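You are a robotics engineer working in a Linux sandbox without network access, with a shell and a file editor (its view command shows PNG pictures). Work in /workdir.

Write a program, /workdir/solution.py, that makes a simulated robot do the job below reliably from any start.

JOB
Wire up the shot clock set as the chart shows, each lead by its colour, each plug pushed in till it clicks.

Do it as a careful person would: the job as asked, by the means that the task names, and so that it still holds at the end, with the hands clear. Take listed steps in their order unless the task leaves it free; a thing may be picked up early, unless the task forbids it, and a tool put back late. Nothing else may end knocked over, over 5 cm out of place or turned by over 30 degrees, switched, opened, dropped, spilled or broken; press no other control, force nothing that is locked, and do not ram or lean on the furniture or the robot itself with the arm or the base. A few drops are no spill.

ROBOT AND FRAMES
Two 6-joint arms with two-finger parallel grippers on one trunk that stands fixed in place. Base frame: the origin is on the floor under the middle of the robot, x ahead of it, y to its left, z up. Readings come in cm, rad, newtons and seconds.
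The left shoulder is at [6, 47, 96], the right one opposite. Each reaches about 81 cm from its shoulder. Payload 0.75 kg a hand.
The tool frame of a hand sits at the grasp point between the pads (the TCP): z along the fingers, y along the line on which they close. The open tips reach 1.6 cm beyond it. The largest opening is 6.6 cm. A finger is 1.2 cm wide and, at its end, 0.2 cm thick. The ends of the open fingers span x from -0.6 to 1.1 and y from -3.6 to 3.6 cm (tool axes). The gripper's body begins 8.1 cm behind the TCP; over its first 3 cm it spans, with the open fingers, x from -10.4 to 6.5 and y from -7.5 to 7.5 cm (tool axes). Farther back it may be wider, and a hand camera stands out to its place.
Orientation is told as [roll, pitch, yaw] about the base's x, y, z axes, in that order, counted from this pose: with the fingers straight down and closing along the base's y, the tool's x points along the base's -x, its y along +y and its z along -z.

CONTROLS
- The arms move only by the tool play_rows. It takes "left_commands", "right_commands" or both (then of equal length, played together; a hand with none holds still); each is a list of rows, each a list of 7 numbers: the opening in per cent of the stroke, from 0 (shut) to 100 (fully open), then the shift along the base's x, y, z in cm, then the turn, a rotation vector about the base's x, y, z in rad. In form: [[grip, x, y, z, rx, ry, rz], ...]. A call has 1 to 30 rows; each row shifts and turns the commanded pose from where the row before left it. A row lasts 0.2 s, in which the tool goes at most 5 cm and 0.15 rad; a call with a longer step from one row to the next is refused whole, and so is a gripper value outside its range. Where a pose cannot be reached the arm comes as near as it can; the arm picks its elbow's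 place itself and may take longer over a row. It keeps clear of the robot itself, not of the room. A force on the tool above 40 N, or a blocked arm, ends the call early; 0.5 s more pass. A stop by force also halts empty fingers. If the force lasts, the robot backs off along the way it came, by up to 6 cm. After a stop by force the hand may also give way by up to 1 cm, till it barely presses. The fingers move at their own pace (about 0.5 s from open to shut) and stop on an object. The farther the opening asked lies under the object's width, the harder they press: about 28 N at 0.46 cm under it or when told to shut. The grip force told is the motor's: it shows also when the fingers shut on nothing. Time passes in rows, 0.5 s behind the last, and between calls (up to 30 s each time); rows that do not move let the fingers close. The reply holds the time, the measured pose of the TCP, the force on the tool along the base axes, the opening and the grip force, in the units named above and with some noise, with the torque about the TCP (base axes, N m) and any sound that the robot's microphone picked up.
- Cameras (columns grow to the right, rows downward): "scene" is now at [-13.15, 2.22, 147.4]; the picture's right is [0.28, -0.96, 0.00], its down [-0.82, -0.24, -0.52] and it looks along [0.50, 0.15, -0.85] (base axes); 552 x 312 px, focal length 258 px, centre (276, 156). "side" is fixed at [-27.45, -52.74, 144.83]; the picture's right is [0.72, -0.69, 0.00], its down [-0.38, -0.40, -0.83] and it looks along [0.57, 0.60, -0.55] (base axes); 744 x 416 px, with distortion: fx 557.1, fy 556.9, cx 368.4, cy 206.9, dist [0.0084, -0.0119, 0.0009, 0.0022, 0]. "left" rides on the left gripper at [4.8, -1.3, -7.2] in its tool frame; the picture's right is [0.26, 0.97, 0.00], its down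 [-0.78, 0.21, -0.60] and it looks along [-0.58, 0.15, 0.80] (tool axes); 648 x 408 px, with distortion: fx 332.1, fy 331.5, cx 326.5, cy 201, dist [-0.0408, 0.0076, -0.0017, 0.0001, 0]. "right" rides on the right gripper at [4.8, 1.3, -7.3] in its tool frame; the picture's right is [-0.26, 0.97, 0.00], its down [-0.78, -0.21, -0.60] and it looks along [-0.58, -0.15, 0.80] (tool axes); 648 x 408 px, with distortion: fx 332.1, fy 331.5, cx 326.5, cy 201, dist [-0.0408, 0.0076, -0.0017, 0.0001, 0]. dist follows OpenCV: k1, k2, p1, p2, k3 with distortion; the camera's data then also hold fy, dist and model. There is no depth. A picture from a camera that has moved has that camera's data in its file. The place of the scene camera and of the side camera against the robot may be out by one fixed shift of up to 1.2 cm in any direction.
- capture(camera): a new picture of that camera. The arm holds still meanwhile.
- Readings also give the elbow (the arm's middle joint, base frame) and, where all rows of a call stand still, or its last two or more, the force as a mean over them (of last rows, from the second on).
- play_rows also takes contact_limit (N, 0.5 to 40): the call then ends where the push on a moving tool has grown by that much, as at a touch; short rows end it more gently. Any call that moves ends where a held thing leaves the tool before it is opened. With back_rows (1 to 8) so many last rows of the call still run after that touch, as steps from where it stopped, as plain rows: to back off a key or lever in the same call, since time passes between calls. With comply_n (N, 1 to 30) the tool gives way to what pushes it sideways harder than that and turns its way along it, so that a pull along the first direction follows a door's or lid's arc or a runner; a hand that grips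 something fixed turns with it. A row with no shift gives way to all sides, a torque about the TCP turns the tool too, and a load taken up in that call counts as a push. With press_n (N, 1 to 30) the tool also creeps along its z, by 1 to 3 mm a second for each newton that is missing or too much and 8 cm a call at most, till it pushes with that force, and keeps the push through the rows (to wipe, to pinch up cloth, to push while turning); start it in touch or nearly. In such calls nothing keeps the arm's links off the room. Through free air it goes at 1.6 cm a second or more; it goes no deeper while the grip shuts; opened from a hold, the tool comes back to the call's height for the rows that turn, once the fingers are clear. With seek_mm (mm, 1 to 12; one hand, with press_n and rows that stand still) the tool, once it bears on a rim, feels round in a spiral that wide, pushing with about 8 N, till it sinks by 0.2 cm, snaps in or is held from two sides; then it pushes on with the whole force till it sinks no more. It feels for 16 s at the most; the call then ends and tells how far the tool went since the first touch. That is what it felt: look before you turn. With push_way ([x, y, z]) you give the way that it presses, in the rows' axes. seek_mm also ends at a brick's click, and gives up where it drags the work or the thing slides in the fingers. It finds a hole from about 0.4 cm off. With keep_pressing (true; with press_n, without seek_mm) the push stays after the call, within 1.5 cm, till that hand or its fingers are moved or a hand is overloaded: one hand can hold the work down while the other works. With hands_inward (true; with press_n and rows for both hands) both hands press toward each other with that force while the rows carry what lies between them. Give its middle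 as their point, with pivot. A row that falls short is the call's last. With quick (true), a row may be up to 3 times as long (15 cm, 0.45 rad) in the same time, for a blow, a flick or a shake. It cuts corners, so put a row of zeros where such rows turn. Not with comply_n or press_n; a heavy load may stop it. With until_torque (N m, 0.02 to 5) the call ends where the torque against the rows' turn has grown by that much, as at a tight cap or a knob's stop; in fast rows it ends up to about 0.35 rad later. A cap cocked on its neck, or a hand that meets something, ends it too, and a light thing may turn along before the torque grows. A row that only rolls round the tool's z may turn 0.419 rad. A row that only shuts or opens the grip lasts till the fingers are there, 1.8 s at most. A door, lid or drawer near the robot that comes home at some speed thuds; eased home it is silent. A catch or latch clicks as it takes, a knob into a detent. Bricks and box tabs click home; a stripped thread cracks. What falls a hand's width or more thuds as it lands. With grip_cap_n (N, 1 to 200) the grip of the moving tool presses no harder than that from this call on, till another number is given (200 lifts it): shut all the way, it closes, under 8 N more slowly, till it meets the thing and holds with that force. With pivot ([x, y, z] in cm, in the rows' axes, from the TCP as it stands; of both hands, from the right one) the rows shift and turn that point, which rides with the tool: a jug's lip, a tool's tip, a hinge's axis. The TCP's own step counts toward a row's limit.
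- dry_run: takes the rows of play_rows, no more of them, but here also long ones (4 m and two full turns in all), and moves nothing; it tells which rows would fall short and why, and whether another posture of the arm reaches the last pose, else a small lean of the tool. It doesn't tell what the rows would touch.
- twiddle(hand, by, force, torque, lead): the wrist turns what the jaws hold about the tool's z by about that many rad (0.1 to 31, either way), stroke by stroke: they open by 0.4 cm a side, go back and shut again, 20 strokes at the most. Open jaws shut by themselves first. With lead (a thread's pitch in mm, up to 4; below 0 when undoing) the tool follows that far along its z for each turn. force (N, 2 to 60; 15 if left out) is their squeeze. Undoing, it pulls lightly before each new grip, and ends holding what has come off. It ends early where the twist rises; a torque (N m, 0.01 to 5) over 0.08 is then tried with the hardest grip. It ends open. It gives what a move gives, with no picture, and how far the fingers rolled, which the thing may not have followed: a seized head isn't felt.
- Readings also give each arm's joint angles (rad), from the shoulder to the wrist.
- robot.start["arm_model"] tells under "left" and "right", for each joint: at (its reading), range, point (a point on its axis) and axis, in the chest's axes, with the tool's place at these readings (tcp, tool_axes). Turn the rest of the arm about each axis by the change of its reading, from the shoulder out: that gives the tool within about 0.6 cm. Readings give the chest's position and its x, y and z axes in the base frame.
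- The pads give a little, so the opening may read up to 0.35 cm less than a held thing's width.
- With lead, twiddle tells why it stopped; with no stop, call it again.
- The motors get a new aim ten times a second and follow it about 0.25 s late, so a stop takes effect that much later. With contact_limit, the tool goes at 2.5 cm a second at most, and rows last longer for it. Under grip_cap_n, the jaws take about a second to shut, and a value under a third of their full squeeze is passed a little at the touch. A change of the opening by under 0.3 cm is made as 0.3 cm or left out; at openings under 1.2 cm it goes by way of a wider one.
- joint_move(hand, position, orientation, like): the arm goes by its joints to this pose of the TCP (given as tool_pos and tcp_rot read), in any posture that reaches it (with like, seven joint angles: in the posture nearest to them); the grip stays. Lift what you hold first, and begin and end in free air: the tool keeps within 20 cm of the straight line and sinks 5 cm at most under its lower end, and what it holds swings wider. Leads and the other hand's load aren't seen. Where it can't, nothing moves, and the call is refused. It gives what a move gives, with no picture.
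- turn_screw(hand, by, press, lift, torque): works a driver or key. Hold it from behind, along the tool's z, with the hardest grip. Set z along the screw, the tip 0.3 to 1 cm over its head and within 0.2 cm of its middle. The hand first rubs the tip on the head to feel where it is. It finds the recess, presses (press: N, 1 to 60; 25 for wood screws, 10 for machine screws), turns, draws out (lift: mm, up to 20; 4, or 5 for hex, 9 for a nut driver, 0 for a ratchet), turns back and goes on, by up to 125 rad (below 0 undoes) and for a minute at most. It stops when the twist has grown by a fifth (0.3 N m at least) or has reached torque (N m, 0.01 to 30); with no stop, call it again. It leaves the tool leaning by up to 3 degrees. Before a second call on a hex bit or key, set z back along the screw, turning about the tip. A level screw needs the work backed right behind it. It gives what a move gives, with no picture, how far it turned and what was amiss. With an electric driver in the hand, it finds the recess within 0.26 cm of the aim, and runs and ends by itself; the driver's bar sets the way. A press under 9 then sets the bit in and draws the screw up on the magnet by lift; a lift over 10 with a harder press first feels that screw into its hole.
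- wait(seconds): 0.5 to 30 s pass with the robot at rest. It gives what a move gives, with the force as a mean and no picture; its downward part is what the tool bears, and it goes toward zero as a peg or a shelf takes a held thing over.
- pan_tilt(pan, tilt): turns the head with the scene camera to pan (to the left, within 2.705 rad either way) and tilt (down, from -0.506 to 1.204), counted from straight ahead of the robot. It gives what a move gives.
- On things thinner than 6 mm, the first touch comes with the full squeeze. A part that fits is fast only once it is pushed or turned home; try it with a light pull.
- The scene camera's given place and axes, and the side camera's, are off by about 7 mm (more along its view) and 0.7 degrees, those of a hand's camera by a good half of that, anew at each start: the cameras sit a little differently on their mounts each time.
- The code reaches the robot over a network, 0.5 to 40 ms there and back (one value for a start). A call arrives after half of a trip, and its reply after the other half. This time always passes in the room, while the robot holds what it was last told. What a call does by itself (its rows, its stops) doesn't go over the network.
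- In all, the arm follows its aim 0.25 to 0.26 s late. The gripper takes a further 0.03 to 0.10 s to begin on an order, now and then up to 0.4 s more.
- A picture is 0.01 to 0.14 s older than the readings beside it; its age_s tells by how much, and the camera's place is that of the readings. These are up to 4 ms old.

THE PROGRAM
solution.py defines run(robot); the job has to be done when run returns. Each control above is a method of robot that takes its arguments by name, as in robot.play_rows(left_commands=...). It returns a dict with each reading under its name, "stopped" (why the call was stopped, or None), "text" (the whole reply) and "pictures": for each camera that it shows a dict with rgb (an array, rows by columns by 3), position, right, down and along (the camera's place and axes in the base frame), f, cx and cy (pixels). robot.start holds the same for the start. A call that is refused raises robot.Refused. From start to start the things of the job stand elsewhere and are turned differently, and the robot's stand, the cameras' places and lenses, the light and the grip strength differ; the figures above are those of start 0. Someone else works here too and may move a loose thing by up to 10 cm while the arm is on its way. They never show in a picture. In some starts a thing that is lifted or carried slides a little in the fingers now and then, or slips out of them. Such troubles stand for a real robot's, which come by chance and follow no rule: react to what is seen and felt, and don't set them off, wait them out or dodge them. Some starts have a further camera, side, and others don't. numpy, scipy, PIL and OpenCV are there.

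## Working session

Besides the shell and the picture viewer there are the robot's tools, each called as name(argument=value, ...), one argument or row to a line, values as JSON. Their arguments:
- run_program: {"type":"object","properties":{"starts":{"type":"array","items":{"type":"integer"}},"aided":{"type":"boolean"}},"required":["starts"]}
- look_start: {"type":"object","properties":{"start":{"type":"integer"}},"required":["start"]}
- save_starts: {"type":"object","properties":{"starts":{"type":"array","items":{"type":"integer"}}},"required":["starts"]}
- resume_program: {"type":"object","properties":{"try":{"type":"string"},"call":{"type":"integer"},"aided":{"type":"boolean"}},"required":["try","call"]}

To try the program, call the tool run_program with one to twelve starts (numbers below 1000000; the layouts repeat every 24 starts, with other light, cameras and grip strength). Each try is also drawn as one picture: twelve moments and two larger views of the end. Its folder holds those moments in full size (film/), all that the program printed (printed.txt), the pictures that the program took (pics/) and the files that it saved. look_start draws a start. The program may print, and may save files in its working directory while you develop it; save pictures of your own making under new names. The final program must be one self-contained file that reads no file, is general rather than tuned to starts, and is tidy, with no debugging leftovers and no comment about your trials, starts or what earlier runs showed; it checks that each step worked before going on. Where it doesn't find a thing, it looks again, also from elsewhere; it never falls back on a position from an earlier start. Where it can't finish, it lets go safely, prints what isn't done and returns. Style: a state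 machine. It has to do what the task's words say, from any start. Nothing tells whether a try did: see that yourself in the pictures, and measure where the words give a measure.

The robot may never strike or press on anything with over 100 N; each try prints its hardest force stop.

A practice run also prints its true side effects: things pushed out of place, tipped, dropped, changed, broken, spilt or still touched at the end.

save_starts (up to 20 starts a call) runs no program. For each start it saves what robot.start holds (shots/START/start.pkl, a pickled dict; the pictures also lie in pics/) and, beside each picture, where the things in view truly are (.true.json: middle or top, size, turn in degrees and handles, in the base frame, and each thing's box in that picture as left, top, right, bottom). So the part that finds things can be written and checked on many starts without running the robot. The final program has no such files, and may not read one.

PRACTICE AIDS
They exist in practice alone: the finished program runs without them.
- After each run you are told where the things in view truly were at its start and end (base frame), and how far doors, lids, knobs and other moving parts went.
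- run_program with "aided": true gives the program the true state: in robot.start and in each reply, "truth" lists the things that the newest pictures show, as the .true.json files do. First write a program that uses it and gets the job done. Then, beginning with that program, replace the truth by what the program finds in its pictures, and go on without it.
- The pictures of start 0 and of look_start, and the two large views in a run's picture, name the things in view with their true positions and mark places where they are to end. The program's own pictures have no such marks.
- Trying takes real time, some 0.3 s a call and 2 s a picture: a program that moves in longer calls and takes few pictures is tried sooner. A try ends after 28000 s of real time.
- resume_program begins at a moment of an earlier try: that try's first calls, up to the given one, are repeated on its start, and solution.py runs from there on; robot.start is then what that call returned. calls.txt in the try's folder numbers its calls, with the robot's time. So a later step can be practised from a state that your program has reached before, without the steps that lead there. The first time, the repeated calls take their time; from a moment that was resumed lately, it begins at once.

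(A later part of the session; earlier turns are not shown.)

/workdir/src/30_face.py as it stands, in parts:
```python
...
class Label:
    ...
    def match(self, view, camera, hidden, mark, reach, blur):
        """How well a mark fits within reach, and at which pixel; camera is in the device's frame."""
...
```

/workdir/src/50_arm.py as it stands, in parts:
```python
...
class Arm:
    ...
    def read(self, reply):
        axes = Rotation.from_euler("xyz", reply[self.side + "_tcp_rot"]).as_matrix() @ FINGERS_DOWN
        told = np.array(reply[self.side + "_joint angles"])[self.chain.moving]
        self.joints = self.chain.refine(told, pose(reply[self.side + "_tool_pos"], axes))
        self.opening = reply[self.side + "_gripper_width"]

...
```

```bash
cd /workdir && cat src/60_room.py && cat dev/replay.py && cat dev/show.py && cat dev/tr.sh
```

```text
# ---------------------------------------------------------------------------- planning

FIXTURES = [((-60, -200, 0), (200, 200, TABLE_Z - 0.8)),  # the table; fingertips may brush it
            ((-60, -70, 0), (17, 70, 84)),  # the robot's deck
            ((-60, 66, 0), (200, 200, 200))]  # the wall at the left
HAND_BODY = [((-2, -7.5, -10.3), (3.3, 7.5, -8)), ((4, -2.8, -9.4), (6.6, 2.8, -7.3)),
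             ((-11.5, -2.7, -14.4), (-4, 2.7, -10.2)), ((-3.8, -3.5, -23.5), (3.5, 3.5, -10.3))]
PINCH = np.array([0.305, 0.0, 1.2])  # where a plug's axis is to pass between the pads
BUTTON_Z = 77.2  # the top of the hand switch's button
TWIST = 12  # degrees to each side
STAGING_COST = 4.0  # of laying a plug down and taking it again


def hand_points(opening, hold):
    """Points on the hand and on the plug that it holds, and the room that each of them needs."""
    points = [point for low, high in HAND_BODY
              for point in product(*(np.linspace(a, b, 2 + int((b - a) / 3.5)) for a, b in zip(low, high)))]
    for z in (1.6, 0.6, -0.5, -2, -3.5, -5, -7):
        flare = min((1.6 - z) / 6.6, 1)
        points += product((-0.2 - 2.7 * flare, 0.3, 0.8 + 2.1 * flare),
                          [side * (opening / 2 + out) for side in (-1, 1) for out in (0, 0.17 + 2.55 * flare)], [z])
    points = np.array(points)
    needs = np.clip(0.15 + 0.07 * (1.6 - points[:, 2]), 0, 0.8)
    if hold is None:
        return points, needs
    plug = apply(hold, [(x, 0, 0) for x in range(-4, 4)])
    return np.vstack([points, plug]), np.r_[needs, np.full(len(plug), PLUG_RADIUS)]


def grip_pose(tilt, roll=0.0, yaw=0.0, along=-1.9):
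    """The tool's pose in the frame of the plug that it grips."""
    return pose((along, 0, 0), heading(yaw, 0, roll)) @ pose(axes=hand_axes(0, tilt)) @ pose(-PINCH)


def backed(tools, distance):
    return tools @ pose((0, 0, -distance))


def upright(plug):
    """The plug's pose, turned about its axis till its y lies in the plane of the frame's x and y."""
    return pose(plug[:3, 3], heading(yaw_of(plug), -np.degrees(np.arcsin(plug[2, 0]))))


def squared(hold):
    """A held plug's pose in the tool frame, turned about its axis till its y is the way the fingers close."""
    axis = hold[:3, 0]
    across = unit(np.array([0, 1, 0]) - axis * axis[1])
    return pose(hold[:3, 3], np.c_[axis, across, np.cross(axis, across)])


def plugging(socket, hold, depth, roll, offset=(0, 0)):
    """The tool's pose for the held plug's tip to be that deep in a socket."""
    return socket @ pose((depth - PIN_LENGTH, *offset), heading(0, 0, roll)) @ inverse(squared(hold))


TILTS = {30: 0.0, 40: 0.6, 15: 1.2, 0: 2.0}  # of the fingers against the plug: cost
STYLES = np.array(list(product(TILTS, (0, -12, 12, -24, 24), (0, -12, 12, -24, 24),
                               (-1.9, -1.5, -2.3, -1.1), (3.0, 2.3, 1.8))))  # tilt, roll, yaw, along, opening
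GRIPS = np.array([grip_pose(*style[:4]) for style in STYLES])


def kinship(style):
    """How much each style of grip is like this one."""
    return np.exp(-np.square((STYLES - STYLES[style]) / (40, 20, 20, 0.6, 1.2)).sum(1))


@dataclass
class Grasp:
    cost: float
    arm: Arm
    plug: np.ndarray
    style: int
    direct: bool  # whether this arm can plug it in with this grip

    @property
    def tool(self):
        return upright(self.plug) @ GRIPS[self.style]


class Planner:
    """Knows what stands and lies about, and chooses ways, views and grips."""

    def __init__(self, survey):
        self.survey = survey
        self.plugged = set()  # the sockets that have a plug, home or not
        self.button = None
        self.overviews = deque(maxlen=8)

    def solids(self, spare=None):
        """The boxes of the set with its plugs, each as (frame, low corner, high corner)."""
        if not self.survey.placed:
            return []
        return [(self.survey.frame(), *BOARD), (self.survey.frame(), *CHART),
                *((self.survey.frame(device), *box) for device, box in DEVICES.items()),
                *((self.survey.socket(name), (-5, -0.75, -0.9), (0, 0.75, 0.75)) for name in self.plugged - {spare})]

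    def clearance(self, tools, opening, hold=None, spare=None):
        """The room that the hand has to spare at each pose; spare is a socket whose plug does not count."""
        points, needs = hand_points(opening, hold)
        boxes = self.solids(spare) + [(np.eye(4), *box) for box in FIXTURES]
        if self.button is not None:
            boxes.append((pose(self.button), (-1.5, -1.5, -3), (1.5, 1.5, 0.3)))
        result = np.inf
        for frame, low, high in boxes:
            local = apply(inverse(frame) @ tools, points)
            gaps = np.maximum(low - local, local - high)
            distances = np.linalg.norm(gaps.clip(0), axis=-1) + gaps.max(-1).clip(None, 0)
            result = np.minimum(result, (distances - needs).min(-1))
        return result

    def route(self, arm, goal, hold=None):
        """A clear path from the arm's joints to those of the goal."""
        opening = max(arm.opening, arm.grip * arm.STROKE / 100)
        ends = arm.place(np.array([arm.joints, goal]))
        enough = min(1.5, self.clearance(ends, opening, hold).min())
        best, best_cost = None, np.inf
        for height, back in ((0, 0), *product((83, 89, 96), (0, 5))):
            raised = ends.copy()
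            raised[:, 0, 3] -= back
            raised[:, 2, 3] = np.maximum(ends[:, 2, 3], height)
            stops = [arm.joints, *(via for via, moved in zip(arm.posture(raised), np.any(raised != ends, (1, 2)))
                                   if moved and arm.strain(via) < np.inf), goal]
            path = np.vstack([arm.joints, *(arm.chain.sweep(a, b)[1:] for a, b in zip(stops, stops[1:]))])
            room = self.clearance(arm.place(path), opening, hold).min()
            cost = len(path) + 40 * max(enough - room, 0)
            if room > min(0, enough - 0.1) and cost < best_cost:
                best, best_cost = path, cost
        if best is None:
            raise Setback(f"the {arm.side} arm has no clear way")
        return best

    def lowering(self, arm, hold):
        """The path straight down on which a held plug gets as near the table as there is room."""
        tools = np.array([shifted(arm.tool, (0, 0, -drop)) for drop in np.arange(0, 30, 0.5)])
        path = arm.posture(tools)
        free = (self.clearance(tools, 3.0, hold) > 0.9) & (arm.strain(path) < np.inf) & (np.abs(path - arm.joints).max(1) < 1)
        return np.vstack([arm.joints, arm.joints, path[1:np.argmin(free)]])

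    def vantage(self, arm, point, distance, yaw, tilt):
        """The cost and the joints of an easy pose that sees the point between the open fingertips, about that way."""
        eye = arm.mount[:3, 3]
        aimed = eye + distance * unit(FINGERTIP - eye)
        changes = np.array(list(product(range(-45, 46, 15), range(-30, 31, 10), range(-30, 31, 15))))
        tools = np.array([pose(point, heading(yaw + more_yaw, 0, roll) @ hand_axes(0, tilt + more_tilt))
                          for more_yaw, more_tilt, roll in changes]) @ pose(-aimed)
        joints = arm.posture(tools)
        costs = np.square(changes / (30, 17, 20)).sum(1) + 2 * arm.strain(joints) + 0.3 * np.abs(joints[:, 3])
        costs[self.clearance(tools, arm.STROKE) < 1.5] = np.inf
        return costs.min(), joints[costs.argmin()]

    def note(self, view):
        """Takes in a view of the table: what it hides, where the table is not bare, and where the button is."""
        view.hidden = view.fingers | view.outline([apply(frame, box_corners(low, high))
                                                   for frame, low, high in self.solids()[2:]], grow=3)
        red, _, blue = np.moveaxis(cv2.GaussianBlur(view.rgb, (0, 0), 1), -1, 0)
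        wood = ramp((red - blue) / (red + 10), 0.12, 0.25)
        view.clutter = np.max([0.6 * (1 - wood), *(colour_score(view.rgb, colour) for colour in set(WIRING.values()))], 0)
        button = colour_score(view.rgb, "red") * ~view.hidden
        ring = np.array([heading(angle)[:, 0] for angle in range(0, 360, 20)])
        for middle in view.at_height(cv2.connectedComponentsWithStats((button > 0.5).astype(np.uint8))[3], BUTTON_Z)[1:]:
            inner, outer = view.project([middle + 0.55 * ring]), view.project([middle + 1.4 * ring])
            if sample(button, inner).mean() > 0.8 and sample(wood, outer).mean() < 0.2:
                self.button = middle
                dbg('      button', middle)

    def clutter(self, points, views):
        """From 0 where the table is bare to 1, by the last of the views that shows each point."""
        result = np.full(points.shape[:-1], 0.25)
        for view in views:
            pixels = view.project(points)
            shown = view.holds(pixels) & (sample(view.hidden.astype(np.uint8), pixels) == 0)
            result = np.where(shown, sample(view.clutter, pixels), result)
        return result

    def delay(self, plug, others):
        """What it costs to take this plug of a lead first: its cable would then cross a plug that lies beyond it.

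        A plug at the table's edge is to go first all the same, before the lead pulls it over.
        """
        offsets = others[:, :3, 3] - plug[:3, 3]
        strip = plug[:3, 3] + np.array([list(product(np.arange(-8, -4.9, 0.5), np.arange(-8, 8.1, 0.5), [-0.7]))])
        at_edge = np.median(self.clutter(strip, self.overviews)) > 0.12
        dbg('      delay', plug[:3, 3], round(float(np.median(self.clutter(strip, self.overviews))), 2))
        return 2.0 * np.any((offsets[:, 0] > 1.5) & (np.linalg.norm(offsets, axis=1) < 8)) - 6.0 * at_edge

    def twist(self, arm, socket, hold):
        """The cost and the middle of the easiest range of rolls in which the arm can push a plug home."""
        rolls, frame = np.arange(-48, 49, 3), self.survey.socket(socket)
        tools = np.array([[plugging(frame, hold, depth, roll) for depth in (-5, -1, PIN_LENGTH + 0.3)] for roll in rolls])
        joints = arm.posture(tools)
        room = self.clearance(backed(tools, 0.3), 1.4, spare=socket).min(1)
        costs = arm.strain(joints, grace=0.09).max(1) + np.where(room > 0, 0.5 * ramp(room, 0.5, 0), np.inf)
        half = TWIST // 3 + 1
        windows = [slice(i - half, i + half + 1) for i in range(half, len(rolls) - half)]
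        return min((1.5 * costs[window].max() + (rolls[window].mean() / 30) ** 2
                    + 0.3 * np.ptp(joints[window], axis=(0, 1)).max() ** 2, rolls[window].mean()) for window in windows)

    def grasp(self, arm, plug, view, plugging_costs, penalties):
        """The best way for the arm to grip a lying plug, given the costs by arm and tilt, and a penalty for each style."""
        tilt, roll, yaw, along, opening = STYLES.T
        tools = upright(plug) @ GRIPS
        joints = arm.posture(np.array([tools, backed(tools, 7)]))
        slack = (opening - 2 * PLUG_RADIUS / np.cos(np.radians(yaw)) - np.abs(np.tan(np.radians(yaw)))) / 2
        directly = np.array([plugging_costs[arm, each] for each in tilt])
        staged = min(plugging_costs.values()) + STAGING_COST + 0.02 * np.abs(tilt - 30)
        costs = (np.minimum(directly, staged) + 1.5 * arm.strain(joints).max(0) + 0.3 * np.ptp(joints, axis=0).max(1) ** 2
                 + 0.2 * np.abs(joints[0, :, 3]) + 1.2 * (roll / 24) ** 2 + 1.5 * (yaw / 24) ** 2
                 + 0.8 * np.abs(along - STYLES[0, 3]) + 2 * ramp(slack, 0.8, 0) ** 2 + penalties)
        costs[slack < 0.1] = np.inf
        itself = view.outline([apply(plug, part) for part in PARTS.values()], grow=2).astype(np.uint8)
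        around = apply(upright(plug), [list(product(range(-4, 2), (-2.5, -1.8, 1.8, 2.5), [-0.7]))])
        ground = np.percentile(self.clutter(around, [view]), 25)
        for width in np.unique(opening):
            some = opening == width
            landing = apply(tools[some], [(x, side * y, PINCH[2]) for x in (-0.4, 0.05, 0.55, 1.0) for side in (-1, 1)
                                          for y in np.linspace(0.85, width / 2 + 0.35, 5)])
            landing[..., 2] = plug[2, 3] - 0.2
            clutter = (self.clutter(landing, [view]) - ground).clip(0) * (sample(itself, view.project(landing)) == 0)
            dip = TABLE_Z - apply(tools[some], np.vstack(finger_solids(width)))[..., 2].min(1)
            room = self.clearance(np.array([backed(tools[some], back) for back in (0, 3.5, 7)]), width).min(0)
            costs[some] += (16 * (width / 2 - 0.5) * clutter.mean(1) + 3 * dip.clip(0)
                            + np.where(room > -0.6, 6 * ramp(room, 0.4, -0.6) ** 2, np.inf))
        style = costs.argmin()
        return Grasp(costs[style], arm, plug, style, directly[style] <= staged[style])

    def spot(self, giver, hold, taker, next_hold, socket):
        """The giver's tool pose that lays the held plug on bare table, where the taker has an easy grip."""
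        mouth = self.survey.socket(socket)[:3, 3]
        plugs = np.array([pose((mouth[0] - back, mouth[1] + aside, TABLE_Z + PLUG_RADIUS), axes)
                          for axes in map(heading, range(-60, 61, 20))
                          for back, aside in product(np.arange(7, 27, 1.5), np.arange(-42, 43, 1.5))])
        rolls = np.array([0, -12, 12])
        turns = np.array([pose(axes=heading(0, 0, roll)) for roll in rolls])
        giving, taking = (plugs[:, None] @ turns @ inverse(squared(held)) for held in (hold, next_hold))
        given, taken = (1.5 * arm.strain(arm.posture(tools)) + 0.5 * (rolls / 12) ** 2
                        for arm, tools in ((giver, giving), (taker, taking)))
        patch = list(product(np.arange(-5, 3.6, 0.5), np.arange(-2.5, 2.6, 0.5), [-0.4]))
        ground = np.hstack([self.clutter(apply(some, patch), self.overviews).mean(1) for some in np.array_split(plugs, 20)])
        costs = (given.min(1) + 2 * taken.min(1) + 15 * ground + (1 - plugs[:, 0, 0])
                 + 0.06 * np.linalg.norm(plugs[:, :3, 3] - mouth + (10, 0, 0), axis=1)
                 + 1.5 * ramp(plugs[:, 0, 3], 40, 31))  # the lead may spring back toward the deck and the table's edge
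        order = np.argsort(costs)[:np.isfinite(costs).sum()]
        for first in range(0, len(order), 100):
            some = order[first:first + 100]
            gives, takes = giving[some, given[some].argmin(1)], taking[some, taken[some].argmin(1)]
            room = self.clearance(np.array([gives, takes, backed(gives, 7), backed(takes, 7)]), 3.0).min(0)
            strain = giver.strain(giver.posture(backed(gives, 7))) + taker.strain(taker.posture(backed(takes, 7)))
            for index in np.flatnonzero((room > 0.3) & (strain < np.inf)):
                dbg('      spot', plugs[some[index], :3, 3], round(yaw_of(plugs[some[index]])), round(costs[some[index]], 2), round(ground[some[index]], 2))
                return gives[index]
        raise Setback("there is no place to lay the plug down")


import pickle,sys,importlib.util,numpy as np,cv2,os
sys.path.insert(0,'/workdir')
np.set_printoptions(precision=2,suppress=True,linewidth=220)
def load(path,cut=True):
    src=open(path).read()
    if cut and '# ---- development only' in src: src=src[:src.index('# ---- development only')]+'\ndef dbg(*a): pass\ndef _eul(p): return Rotation.from_matrix(p[:3,:3]).as_euler("xyz",degrees=True)\ndef _truth(j): return ""\n'
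    import types; m=types.ModuleType('sol'+str(abs(hash(path)))); sys.modules[m.__name__]=m; exec(compile(src,path,'exec'),m.__dict__); return m
def read(d):
    if os.path.exists(d+'/calls.pkl'): return (*pickle.load(open(d+'/calls.pkl','rb')),pickle.load(open(d+'/views.pkl','rb')) if os.path.exists(d+'/views.pkl') else {})
    f=open(d+'/calls.stream','rb'); st=pickle.load(f)[1]; calls=[]; V={}
    while True:
        try: x=pickle.load(f)
        except Exception: return st,calls,V
        if x[0]=='call': calls.append(x[1])
        else: V[x[1]]=x[2]
class Fake:
    class Refused(Exception): pass
    def __init__(s,d): s.start,s.calls,_=read(d); s.i=0
    def __getattr__(s,n):
        def f(**k):
            m,kk,e=s.calls[s.i]; s.i+=1; assert m==n,(s.i,m,n)
            e=dict(e)
            if 'pictures' in e: e['pictures']={c:{**p,'rgb':cv2.imdecode(p['rgb'],1)} for c,p in e['pictures'].items()}
            return e
        return f
def overlay(S,view,camera,img=None,sc=4,col=(0,255,0),hid=None):
    c=S.Sight(view,camera,'red',view.fingers if hid is None else hid).contour(np.eye(4)); allp=np.vstack([v[1] for v in c.values()]+[view.project([[0,0,0]],camera)])
    mid=((allp.min(0)+allp.max(0))/2).round().astype(int); h=max(45,int(np.ptp(allp,axis=0).max()/2+12)); sc=360/(2*h)
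    M=np.array([[-sc,0,180+sc*mid[0]],[0,-sc,180+sc*mid[1]]])
    im=cv2.warpAffine(view.rgb[...,::-1].astype(np.uint8),M,(360,360),flags=cv2.INTER_CUBIC)
    for p in allp[:-1]: cv2.circle(im,tuple((16*(M@[*p,1])).round().astype(int)),12,col,-1,cv2.LINE_AA,4)
    return im
def sheet(ims,cols,out='/workdir/dev/a.png'):
    ims=list(ims)
    while len(ims)%cols: ims.append(ims[0]*0)
    cv2.imwrite(out,np.vstack([np.hstack(ims[j:j+cols]) for j in range(0,len(ims),cols)]))
def views(S,d,only=None):
    st,calls,M=read(d); V={}
    for k,m in M.items():
        if only is not None and k not in only: continue
        v=S.View.__new__(S.View); v.__dict__.update(m); v.rgb=cv2.imdecode(calls[k-1][2]['pictures'][m['side']]['rgb'],1).astype(np.float32)
        v.light=v.rgb[...,1:].mean(2); v.fingers=v.outline(S.finger_solids(v.opening),v.mount,grow=2); V[k]=v
    return V
import sys,pickle,cv2,numpy as np
# usage: show.py rundir cols scale [x0,y0,x1,y1] call numbers or ranges a-b (all captures in it)
d,cols,sc=sys.argv[1],int(sys.argv[2]),float(sys.argv[3]); a=sys.argv[4:]; box=None
if ',' in a[0]: box=list(map(int,a.pop(0).split(',')))
from replay import read
st,calls,_=read(d); ims=[]
for t in a:
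    lo,hi=(map(int,t.split('-')) if '-' in t else (int(t),int(t)))
    for k in range(lo,min(hi,len(calls))+1):
        if calls[k-1][0]!='capture': continue
        for c,p in calls[k-1][2]['pictures'].items():
            im=cv2.imdecode(p['rgb'],1)[...,::-1]
            if c in('left','right'): im=im[::-1,::-1]
            im=cv2.resize(np.ascontiguousarray(im),(648,408))
            if box: im=im[box[1]:box[3],box[0]:box[2]]
            im=cv2.resize(im,None,fx=sc,fy=sc,interpolation=cv2.INTER_CUBIC if sc>1 else cv2.INTER_AREA)
            cv2.putText(im,'%d %s'%(k,c),(5,15),0,0.5,(0,255,255),1); ims.append(im)
while len(ims)%cols: ims.append(ims[0]*0)
cv2.imwrite('/workdir/dev/a.png',np.vstack([np.hstack(ims[j:j+cols]) for j in range(0,len(ims),cols)]))
#!/bin/sh
# usage: tr.sh rundir from to [extra filter]
awk -v a=$2 -v b=$3 '{n=substr($1,2)+0; if (n>=a && n<=b) print}' runs/$1/log.txt | grep -v -E "${4:-follow|creep|near|  or |cand|labels|stroke|  tip|options|button|takers}" | cut -c1-${5:-170}
```

```bash
cd /workdir && python3 dev/show.py runs/033_start144 2 1 494 499 506 513
```

```text
(no output)
```

View /workdir/dev/a.png

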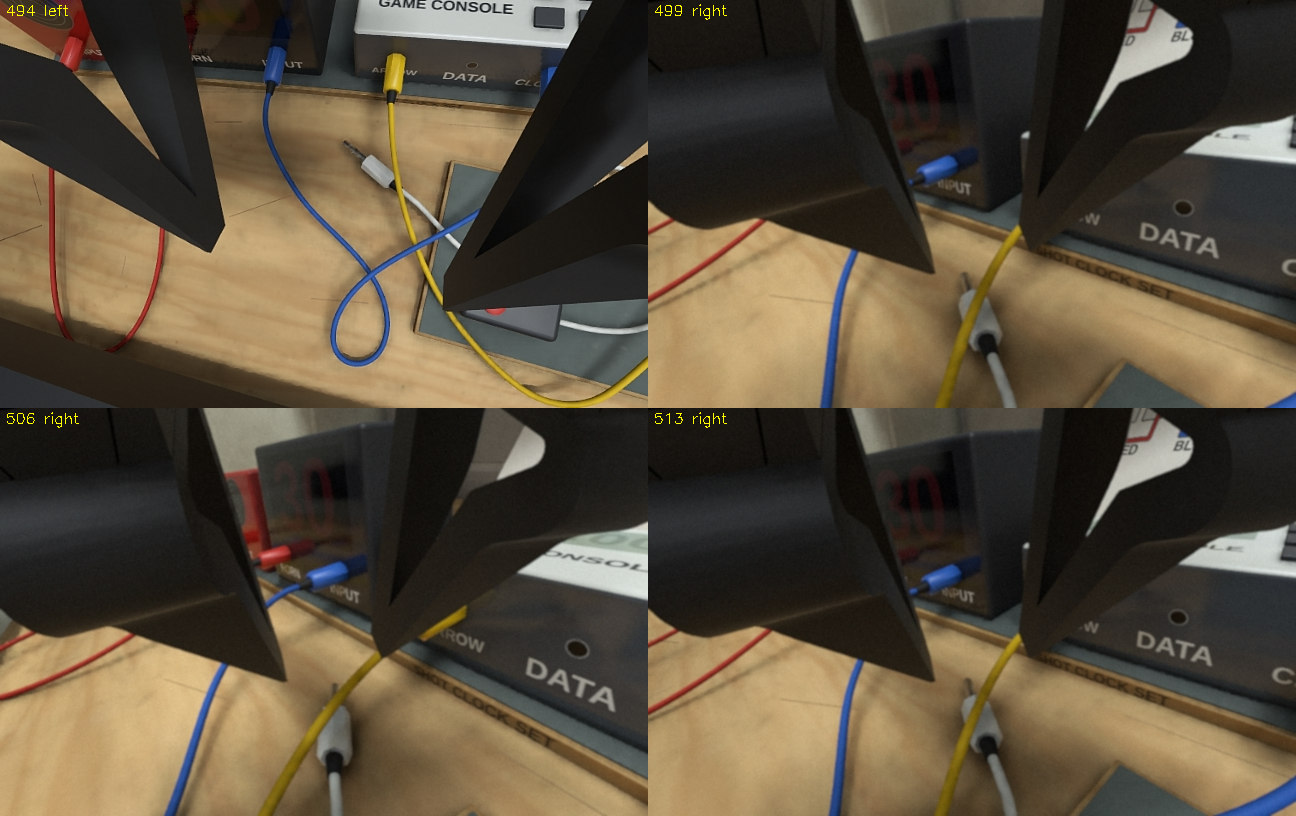

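```bash
cd /workdir && sh dev/tr.sh 033_start144 490 515 "follow|creep|labels|stroke|  tip|button|takers" 200
```

```text
#490 CHOOSE horn INPUT left
#490 SEARCH console SWITCH left
#492       cand 1.18 0 0.83 [37.46  7.47 73.7 ] [ 4.02  8.16 56.27]
#492       cand 1.15 1 0.81 [37.39  7.48 74.29] [ 0.4   2.48 57.07]
#492       cand 1.23 2 0.83 [37.3   7.32 74.2 ] [-1.38 17.07 55.21]
#492       cand 1.23 3 0.72 [37.44  7.58 74.34] [ -0.56 -11.08  57.98]
#492       cand 0.93 0 0.32 [67.08  7.66 73.71] [-4.1  -0.05 72.44]
#492       cand 0.93 1 0.32 [65.87  7.53 74.72] [-3.88 -0.03 72.38]
#492       cand 0.91 2 0.12 [65.65  6.06 74.3 ] [-1.94 13.94 72.85]
#492       cand 0.93 3 0.37 [66.16  7.33 74.37] [  1.32 -12.97  87.21]
#492       cand 0.88 1 0.08 [64.73  5.08 74.68] [  1.38  -2.9  107.13]
#492       cand 0.87 2 0.05 [65.42  4.9  74.14] [ 2.79 15.44 91.69]
#492       cand 0.86 3 0.23 [66.01  5.15 74.07] [ -7.39 -11.48  74.89]
#492       cand 0.87 0 0.0 [ 71.28 -14.99  73.7 ] [  0.   0. -24.]
#492       cand 0.87 1 0.0 [ 69.96 -14.58  74.7 ] [ -0.   0. -24.]
#492       cand 0.88 2 0.0 [ 69.82 -14.95  74.14] [  0.  18. -40.]
#492       cand 0.86 3 0.0 [ 70.11 -14.79  74.41] [ -0. -12. -32.]
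#494       cand 1.36 0 0.82 [37.48  7.5  73.62] [-1.79  7.59 57.52]
#494       cand 1.38 1 0.84 [37.27  7.57 74.44] [-7.54  0.48 59.68]
#494       cand 1.38 2 0.83 [37.26  7.45 74.27] [-8.05 11.62 56.61]
#494       cand 1.38 3 0.83 [37.38  7.6  74.12] [-3.56 -4.15 61.04]
#494     options ('left', 6.27, [15.0, -12.0, 0.0, -1.1, 2.3], False) ('right', 1.72, [30.0, 0.0, 0.0, -1.1, 2.3], True)
#494       delay [37.27  7.57 74.44] 0.0
#494       delay [37.27  7.57 74.44] 0.0
#494 SCOUT console SWITCH left
#497 GRASP console SWITCH right
#499 SETBACK the plug is no longer where it was seen
#499 RECOVER console SWITCH right
#500 MEM 225 real 1794 cpu 147 sim 870.4
#500 CHOOSE console SWITCH right
#500 SEARCH console SWITCH right
#502       cand 1.06 0 0.74 [37.32  7.62 73.64] [ 3.4   6.09 58.69]
#502       cand 1.03 1 0.85 [37.05  7.7  74.64] [-6.86  1.46 60.72]
#502       cand 1.1 2 0.77 [37.15  7.62 74.21] [-5.06 11.85 57.28]
#502       cand 1.11 3 0.86 [37.21  7.77 74.24] [12.19 -7.12 62.75]
#502       cand 0.93 0 0.2 [65.71  2.72 73.48] [  0.86  -2.31 -98.31]
#502       cand 0.93 1 0.19 [64.39  3.05 74.51] [  0.67  -1.68 -98.62]
#502       cand 0.93 2 0.14 [65.18  2.29 73.94] [  2.96  16.58 -66.86]
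#502       cand 0.93 3 0.03 [64.88  2.97 74.23] [  -0.58  -12.99 -116.38]
#502       cand 0.87 0 0.0 [77.34 14.96 73.7 ] [0. 0. 8.]
#502       cand 0.87 1 0.0 [75.55 14.55 74.7 ] [ 0. -0.  8.]
#502       cand 0.93 2 0.0 [76.54 14.58 74.14] [ 0. 18.  8.]
#502       cand 0.87 3 0.0 [76.35 14.78 74.41] [  0. -12.   8.]
#502     options ('left', 9.46, [15.0, -12.0, 0.0, -1.1, 2.3], False) ('right', 5.12, [30.0, 0.0, 12.0, -1.1, 3.0], True)
#502       delay [37.05  7.7  74.64] 0.0
#502       delay [37.05  7.7  74.64] 0.0
#502 SCOUT console SWITCH right
#504 GRASP console SWITCH right
#506 SETBACK the plug is no longer where it was seen
#506 RECOVER console SWITCH right
#507 CHOOSE console SWITCH right
#507 SEARCH console SWITCH right
#509       cand 1.09 0 0.82 [37.38  7.61 73.58] [13.38  9.58 56.73]
#509       cand 1.06 1 0.85 [37.1   7.68 74.47] [-4.47  1.06 60.25]
#509       cand 1.14 2 0.8 [37.12  7.57 74.3 ] [-5.77 12.36 55.86]
#509       cand 1.12 3 0.85 [37.18  7.73 74.44] [20.11 -8.17 61.59]
#509       cand 0.93 0 0.2 [66.08  3.92 73.57] [  0.2   -0.91 -94.46]
#509       cand 0.93 1 0.06 [64.65  3.46 74.58] [   3.1    -0.8  -101.82]
#509       cand 0.93 2 0.11 [65.34  3.2  73.97] [ -1.16  17.21 -78.43]
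#509       cand 0.93 3 0.04 [65.1   3.62 74.27] [  -0.21  -12.6  -116.71]
#509       cand 0.87 0 0.0 [77.62 15.66 73.7 ] [ 0. -0.  8.]
#509       cand 0.87 1 0.0 [75.91 15.34 74.7 ] [0. 0. 8.]
#509       cand 0.88 2 0.0 [76.6  15.03 74.14] [ 0. 18.  8.]
#509       cand 0.87 3 0.0 [76.62 15.46 74.41] [  0. -12.   8.]
#509     options ('left', 12.52, [15.0, -12.0, 0.0, -1.1, 2.3], False) ('right', 8.1, [30.0, 0.0, 0.0, -1.9, 1.8], True)
#509       delay [37.1   7.68 74.47] 0.0
#509       delay [37.1   7.68 74.47] 0.0
#509 SCOUT console SWITCH right
#511 GRASP console SWITCH right
#513 SETBACK the plug is no longer where it was seen
#513 RECOVER console SWITCH right
#514 CHOOSE console SWITCH right
#514 SEARCH console SWITCH right
```

```bash
cd /workdir && grep -n -E "SETBACK|closed|replan|  plug |STAGE|SEARCH" runs/033_start134/log.txt | cut -c1-150 | sed -n 1,100p
```

```text
35:#25 SEARCH console SWITCH right
50:#31     replan 0.96 [30.0, 0.0, 0.0, -1.9, 3.0] True
53:#34     plug [ 35.28 -11.38  74.86] [ 7.7  -0.32 91.96]
58:#39     closed 1.31
151:#81 SEARCH arrow INPUT right
173:#88     replan 6.3 [40.0, 0.0, -12.0, -1.9, 3.0] False
176:#91     plug [40.29 36.88 73.49] [-0.67  0.21 91.46]
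181:#96     closed 1.33
185:#98 STAGE arrow INPUT left
197:#106 SEARCH arrow INPUT left
230:#117     replan 2.08 [30.0, 0.0, 0.0, -1.1, 3.0] True
233:#120     plug [39.51 -2.14 73.83] [ 12.95   2.12 -20.69]
238:#125     closed 1.35
324:#165 SEARCH console ARROW right
349:#180     replan 8.61 [30.0, -24.0, -24.0, -1.9, 2.3] True
352:#182     replan 7.59 [30.0, -24.0, -24.0, -1.9, 3.0] True
355:#185     plug [46.02 19.   73.64] [-5.94  0.99 83.91]
362:#194     closed 1.75
363:#194 SETBACK the fingers closed on 1.75 cm, not on the plug
367:#197 SEARCH console ARROW left
381:#203     replan 9.07 [30.0, -24.0, -24.0, -2.3, 2.3] True
384:#206     plug [46.11 19.12 73.59] [-6.91  0.18 81.83]
391:#215     closed 1.58
392:#215 SETBACK the fingers closed on 1.58 cm, not on the plug
396:#218 SEARCH console ARROW left
410:#224     replan 8.7 [30.0, -24.0, -24.0, -1.1, 3.0] True
413:#227     plug [46.08 19.13 73.68] [-1.13  0.71 84.45]
420:#236     closed 1.69
421:#236 SETBACK the fingers closed on 1.69 cm, not on the plug
425:#239 SEARCH console ARROW left
438:#245     replan 10.38 [30.0, -24.0, -12.0, -2.3, 3.0] True
441:#248     plug [46.07 19.13 73.69] [ 0.07  0.65 80.89]
448:#257     closed 1.48
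450:#258 SETBACK the left arm did not finish its move: stopped in row 5 (left hand): the held thing left the tool; the commanded pose is now the measu
454:#261 SEARCH clock INPUT left
472:#267     replan 0.96 [30.0, 0.0, 0.0, -1.9, 3.0] True
475:#270     plug [28.04 28.85 73.87] [ 1.55  1.33 99.79]
480:#275     closed 1.31
572:#315 SEARCH console CLOCK left
586:#321     replan 5.41 [0.0, 12.0, 0.0, -1.9, 3.0] False
589:#324     plug [24.34 28.2  73.81] [ 5.89  2.13 83.25]
594:#329     closed 1.39
598:#331 STAGE console CLOCK left
609:#339 SEARCH console CLOCK left
624:#346     replan 1.4 [30.0, 0.0, 0.0, -1.9, 3.0] True
627:#349     plug [36.23  1.02 73.69] [  2.05   3.22 -18.93]
632:#354     closed 1.31
714:#392 SEARCH clock HORN right
735:#399     replan 0.76 [30.0, 0.0, 0.0, -1.9, 3.0] True
739:#402     plug [36.25 34.2  73.68] [-13.51   0.52  91.45]
744:#407     closed 1.35
839:#449 SEARCH horn INPUT left
855:#455     replan 1.78 [30.0, 0.0, 0.0, -1.9, 3.0] True
858:#458     plug [32.23 33.88 73.64] [-11.98  -0.3   92.31]
863:#463     closed 1.33
968:#508 SEARCH console ARROW left
988:#514 SETBACK the plug is no longer where it was seen
992:#516 SEARCH console ARROW left
1008:#522 SETBACK the plug is no longer where it was seen
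1012:#524 SEARCH console ARROW left
1028:#530     replan 13.42 [15.0, -24.0, -24.0, -1.9, 2.3] False
1031:#532     replan 11.76 [15.0, -24.0, -24.0, -2.3, 3.0] False
1034:#535     plug [46.16 19.75 73.74] [-7.57  1.02 80.95]
1040:#542     closed 1.66
1041:#542 SETBACK the fingers closed on 1.66 cm, not on the plug
1045:#545 SEARCH console ARROW left
1061:#551 SETBACK the plug is no longer where it was seen
1065:#553 SEARCH console ARROW left
1081:#559 SETBACK the plug is no longer where it was seen
```

```bash
cd /workdir && python3 dev/show.py runs/033_start134 3 0.8 176-185 510-514 522 530-535 551 && sh dev/tr.sh 033_start134 185 197 "labels" 200
```

```text
#185     plug [46.02 19.   73.64] [-5.94  0.99 83.91]
#186     creep left [-0.02  0.01  0.11] [ 0.1  -0.08 -0.02 -0.04  0.33 -0.05]
#187     creep left [-0.01  0.04  0.05] [-0.   -0.09  0.08  0.01  0.08 -0.12]
#188     creep left [ 0.01  0.13 -0.15] [-0.12  0.13  0.09 -0.05 -0.09  0.33]
#189     creep left [ 0.18  0.25 -0.45] [-0.44  0.54 -0.02 -0.29 -0.52  0.99]
#191     nudged 3.04 0.4873949673769893
#193     nudged 1.7 0.2013744306256129
#194     closed 1.75
#194 SETBACK the fingers closed on 1.75 cm, not on the plug
#194 RECOVER console ARROW left
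#197     follow left 4 [ 54.  36.  98. -45.  51. 158.] miss [ 0.17 -0.12  0.2 ] [-0.3  -0.48  0.23  0.05 -0.92 -0.59]
#197 CHOOSE console ARROW left
#197 SEARCH console ARROW left
#197     takers {('left', 30): 0.88, ('left', 40): 1.45, ('right', 30): 2.93, ('right', 40): 2.65}
```

View /workdir/dev/a.png

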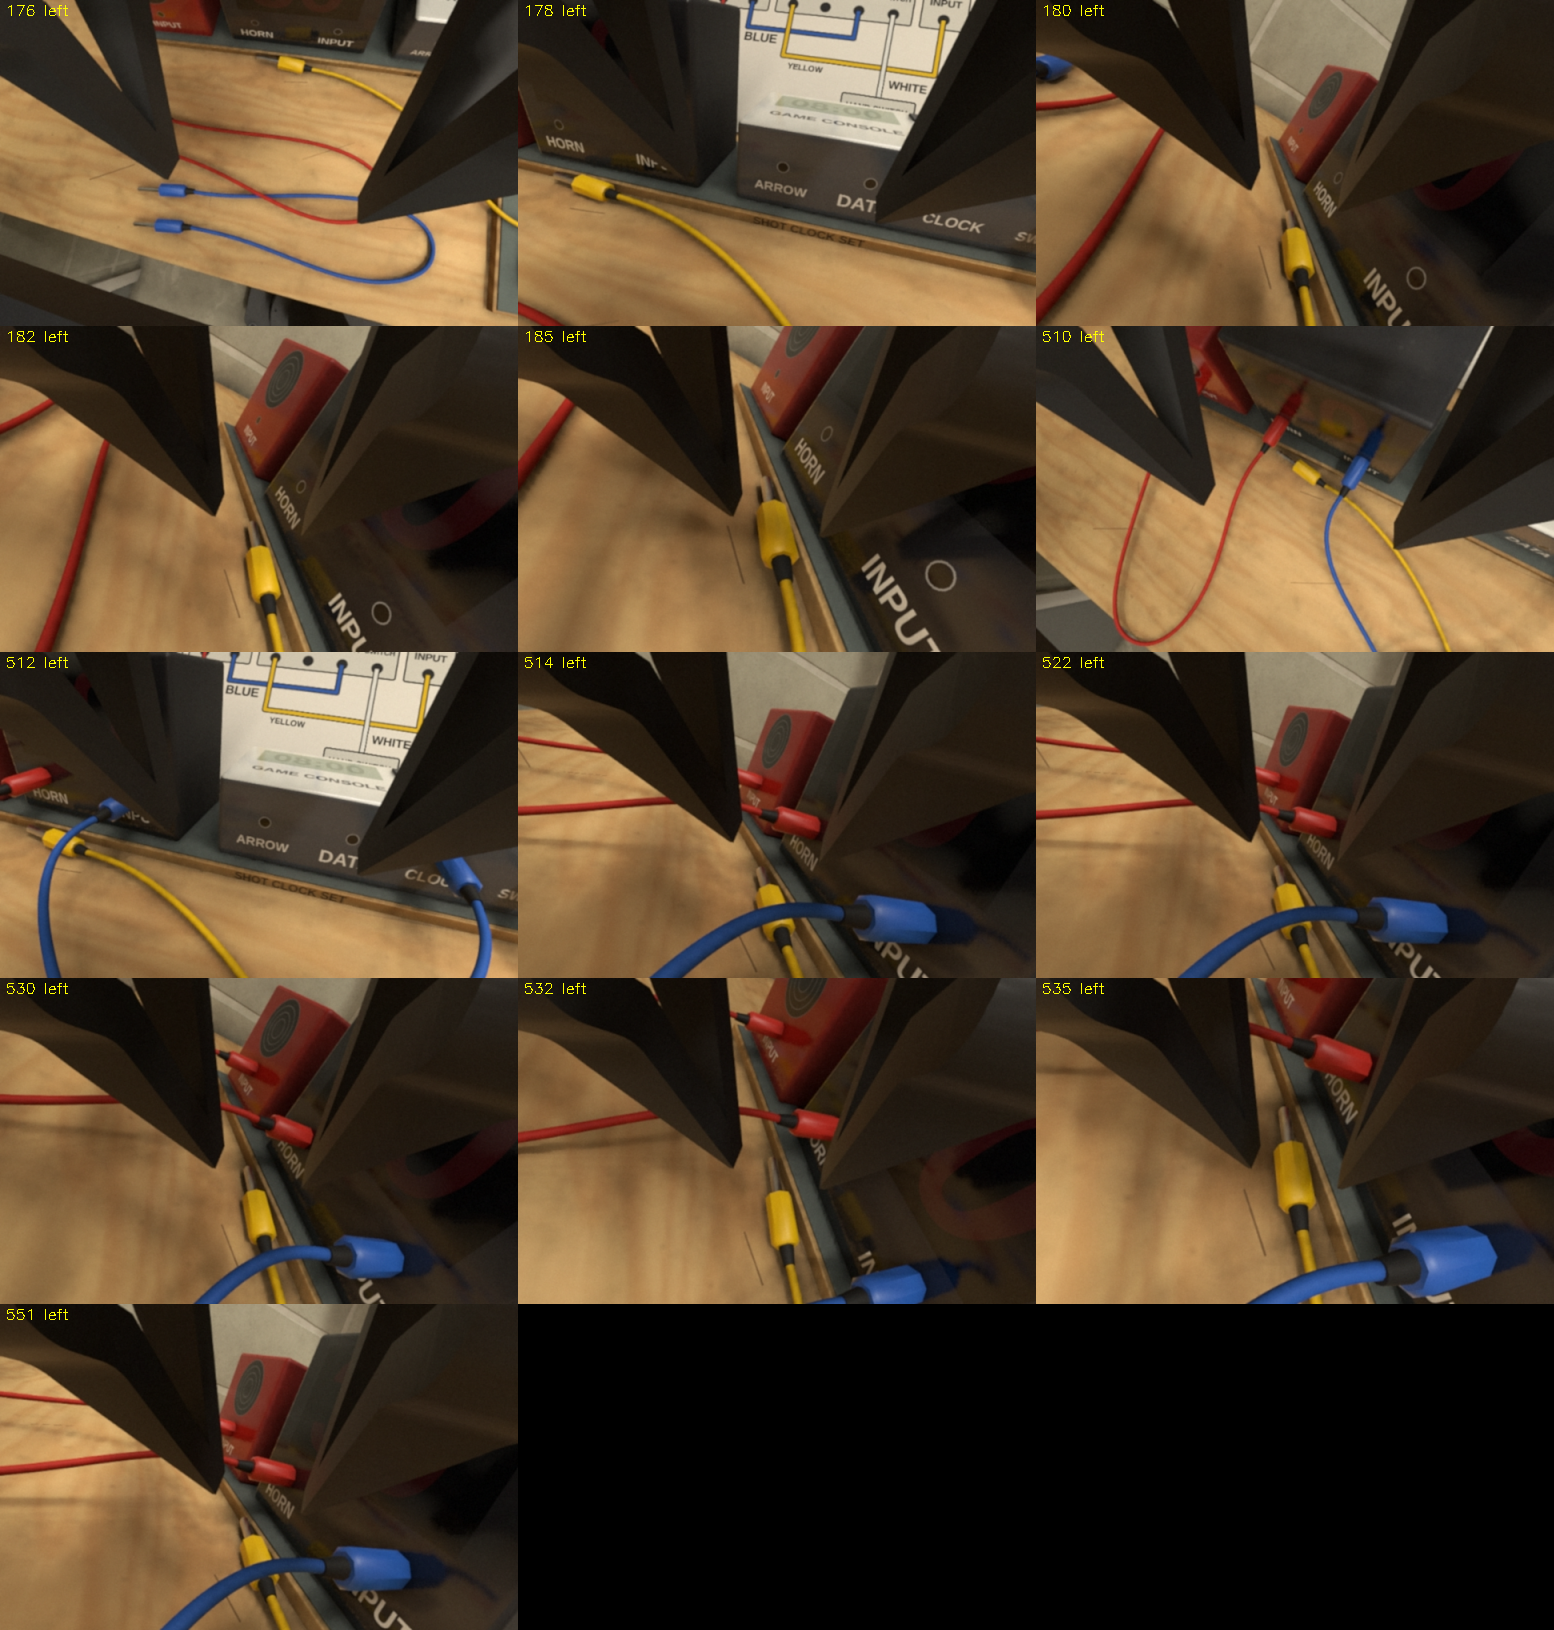

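```bash
cd /workdir && ls runs | tail -50 | tr '\n' ' '; echo; cat > dev/cl.py <<'E'
import glob,re,sys
for f in sorted(glob.glob('runs/0[23]*/log.txt')):
    st=None;pl=None;nud=[]
    L=open(f).read().split('\n')
    for i,l in enumerate(L):
        if 'replan' in l: st=l[l.index('['):l.index(']')+1]; nud=[]
        if re.match(r'#\d+     plug ',l): pl=l.split('plug')[1]
        if 'nudged' in l: nud.append(round(float(l.split()[-1]),2))
        if 'REGRIP' in l: st='regrip'
        if ' closed ' in l and 'SETBACK' not in l:
            w=float(l.split()[-1])
            yaw=0 if st in('regrip',None) else eval(st)[2]
            nxt=[x for x in L[i+1:i+14] if 'SETBACK' in x or ' hold ' in x][:1]
            if w>1.45 or abs(yaw)>20: print(f.split('/')[1],l.split()[0],w,st,pl,nud,(nxt[0][5:75].strip() if nxt else ''))
E
python3 dev/cl.py
```

```text
027_start59 027_start60 027_start61 027_start62 027_start63 028_start75 028_start77 028_start80 028_start82 028_start85 028_start87 028_start88 028_start93 029_start100 029_start102 029_start106 029_start112 029_start113 029_start114 029_start115 029_start117 029_start118 029_start96 030_start121 030_start122 030_start123 030_start124 030_start125 030_start126 030_start127 030_start128 030_start129 030_start130 030_start131 030_start132 031_start2 031_start26 032_start121 033_start133 033_start134 033_start135 033_start136 033_start137 033_start138 033_start139 033_start140 033_start141 033_start142 033_start143 033_start144 
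020_start1 #40 25.6 None None [] hold [-1.36  0.01  2.02] [ 169.79  -30.07 -179.91] 0.23
020_start1 #80 26.5 None None [] hold [-1.35 -0.01  2.16] [ 178.45  -30.59 -179.75] 0.05
021_start1 #40 25.6 None None [] hold [-1.36  0.01  2.02] [ 169.79  -30.07 -179.91] 0.23
021_start1 #80 26.5 None None [] hold [-1.35 -0.01  2.16] [ 178.45  -30.59 -179.75] 0.05
022_start1 #40 25.6 None None [] hold [-1.36  0.01  2.02] [ 169.79  -30.07 -179.91] 0.23
022_start1 #80 26.5 None None [] hold [-1.35 -0.01  2.16] [ 178.45  -30.59 -179.75] 0.05
023_start1 #40 25.6 None None [] hold [-1.36  0.01  2.02] [ 169.79  -30.07 -179.91] 0.23
023_start1 #80 26.5 None None [] hold [-1.35 -0.01  2.16] [ 178.45  -30.59 -179.75] 0.05
024_start1 #40 25.6 None None [] hold [-1.36  0.01  2.02] [ 169.79  -30.07 -179.91] 0.23
024_start1 #80 26.5 None None [] hold [-1.35 -0.01  2.16] [ 178.45  -30.59 -179.75] 0.05
026_start29 #227 1.58 None  [31.32  3.32 73.95] [ 3.16  1.44 46.  ] [] SETBACK the fingers closed on 1.58 cm, not on the plug
027_start60 #540 1.34 [30.0, 0.0, -24.0, -1.9, 3.0]  [35.03 30.96 73.76] [ 5.01  0.03 99.37] [] hold [ 2.87 -0.13  0.11] [ 3.18  0.16 -1.71] 1.34
028_start77 #136 1.32 [30.0, 12.0, 24.0, -1.9, 3.0]  [42.47  5.65 73.82] [ 11.58   3.72 -25.05] [] hold [2.94 0.03 0.07] [-0.58 -3.2   0.52] 1.32
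028_start80 #279 1.77 [30.0, -24.0, -24.0, -1.5, 3.0]  [47.08 23.62 73.67] [-3.84  1.14 81.33] [0.53, 0.3] SETBACK the fingers closed on 1.77 cm, not on the plug
028_start80 #300 1.62 [30.0, -24.0, -24.0, -2.3, 3.0]  [47.11 23.56 73.66] [-0.96  1.01 80.92] [0.6, 0.27] SETBACK the fingers closed on 1.62 cm, not on the plug
028_start80 #321 1.77 [30.0, -24.0, -24.0, -1.1, 3.0]  [47.15 23.59 73.64] [-4.98  0.44 81.81] [0.63, 0.33] SETBACK the fingers closed on 1.77 cm, not on the plug
028_start88 #851 1.83 [30.0, 0.0, 0.0, -1.5, 3.0]  [37.15 33.43 73.76] [-15.94  -3.77 104.42] [0.34, -0.24] SETBACK the fingers closed on 1.83 cm, not on the plug
028_start88 #868 1.54 [30.0, 0.0, -12.0, -2.3, 3.0]  [37.55 34.78 73.57] [  1.84  -0.19 110.21] [] hold [ 4.01 -0.17 -0.74] [ 9.86  8.11 -2.52] 1.57
029_start114 #228 1.76 [40.0, -12.0, -24.0, -1.9, 3.0]  [47.61 23.82 73.86] [-1.64  0.49 76.1 ] [] SETBACK the fingers closed on 1.76 cm, not on the plug
029_start114 #249 1.57 [30.0, -24.0, -12.0, -1.5, 2.3]  [47.6  23.99 73.85] [-0.82  0.34 74.54] [0.29, 0.15] SETBACK the fingers closed on 1.57 cm, not on the plug
029_start114 #270 1.49 [30.0, -24.0, -12.0, -2.3, 2.3]  [47.57 23.93 73.89] [-1.61  0.63 74.48] [0.3, 0.14] hold [3.53 0.08 1.88] [-10.93 -23.01   0.97] 1.35
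029_start96 #399 1.33 [30.0, 12.0, 24.0, -1.9, 3.0]  [22.9  38.23 74.01] [-2.83  1.   83.66] [] hold [ 3.68  0.02 -0.01] [ 0.39 -1.62  0.19] 1.33
033_start134 #194 1.75 [30.0, -24.0, -24.0, -1.9, 3.0]  [46.02 19.   73.64] [-5.94  0.99 83.91] [0.49, 0.2] SETBACK the fingers closed on 1.75 cm, not on the plug
033_start134 #215 1.58 [30.0, -24.0, -24.0, -2.3, 2.3]  [46.11 19.12 73.59] [-6.91  0.18 81.83] [0.44, 0.25] SETBACK the fingers closed on 1.58 cm, not on the plug
033_start134 #236 1.69 [30.0, -24.0, -24.0, -1.1, 3.0]  [46.08 19.13 73.68] [-1.13  0.71 84.45] [0.53, 0.25] SETBACK the fingers closed on 1.69 cm, not on the plug
033_start134 #257 1.48 [30.0, -24.0, -12.0, -2.3, 3.0]  [46.07 19.13 73.69] [ 0.07  0.65 80.89] [0.61, 0.21] SETBACK the left arm did not finish its move: stopped in row 5 (left h
033_start134 #542 1.66 [15.0, -24.0, -24.0, -2.3, 3.0]  [46.16 19.75 73.74] [-7.57  1.02 80.95] [0.22] SETBACK the fingers closed on 1.66 cm, not on the plug
033_start135 #446 1.56 [40.0, -24.0, -24.0, -1.9, 3.0]  [51.57 20.34 73.91] [ 2.82  1.11 91.79] [0.47, 0.1] SETBACK the fingers closed on 1.56 cm, not on the plug
033_start135 #467 1.76 [30.0, -24.0, -24.0, -1.5, 3.0]  [51.98 20.89 73.86] [-3.18  0.84 83.46] [0.45, 0.24] SETBACK the fingers closed on 1.76 cm, not on the plug
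033_start135 #488 1.52 [30.0, -24.0, -12.0, -2.3, 2.3]  [52.08 21.06 73.74] [-1.91 -0.48 80.58] [0.54, 0.34] hold [ 3.68 -0.02 -1.94] [ 2.38 12.51 -0.23] 1.32
033_start138 #191 1.48 [40.0, -12.0, -12.0, -2.3, 3.0]  [47.67 24.61 73.69] [ 0.63 -1.76 68.04] [0.68, 0.56] hold [ 3.43  0.27 -1.06] [4.26 9.56 2.86] 1.34
033_start139 #194 1.57 [30.0, -24.0, -24.0, -1.9, 2.3]  [49.79 21.3  73.75] [-6.11  1.03 89.02] [0.26, 0.04] SETBACK the fingers closed on 1.57 cm, not on the plug
033_start139 #215 1.47 [30.0, -24.0, -12.0, -2.3, 3.0]  [50.19 21.21 73.85] [-0.88  0.87 80.2 ] [0.33, 0.05] hold [ 3.97  0.3  -0.02] [ 2.05 -6.07  2.58] 1.29
033_start139 #294 1.44 [30.0, 24.0, 24.0, -1.9, 3.0]  [24.42 31.97 73.7 ] [-7.86  0.07 58.36] [0.64, 0.34] hold [ 3.23  0.03 -0.26] [-21.19  -0.07   0.26] 1.44
033_start144 #159 1.46 [40.0, 0.0, -12.0, -1.1, 2.3]  [39.87 34.77 73.83] [12.14  1.37 57.42] [] hold [ 2.14  0.08 -0.72] [-0.25  7.71  1.12] 1.32
```

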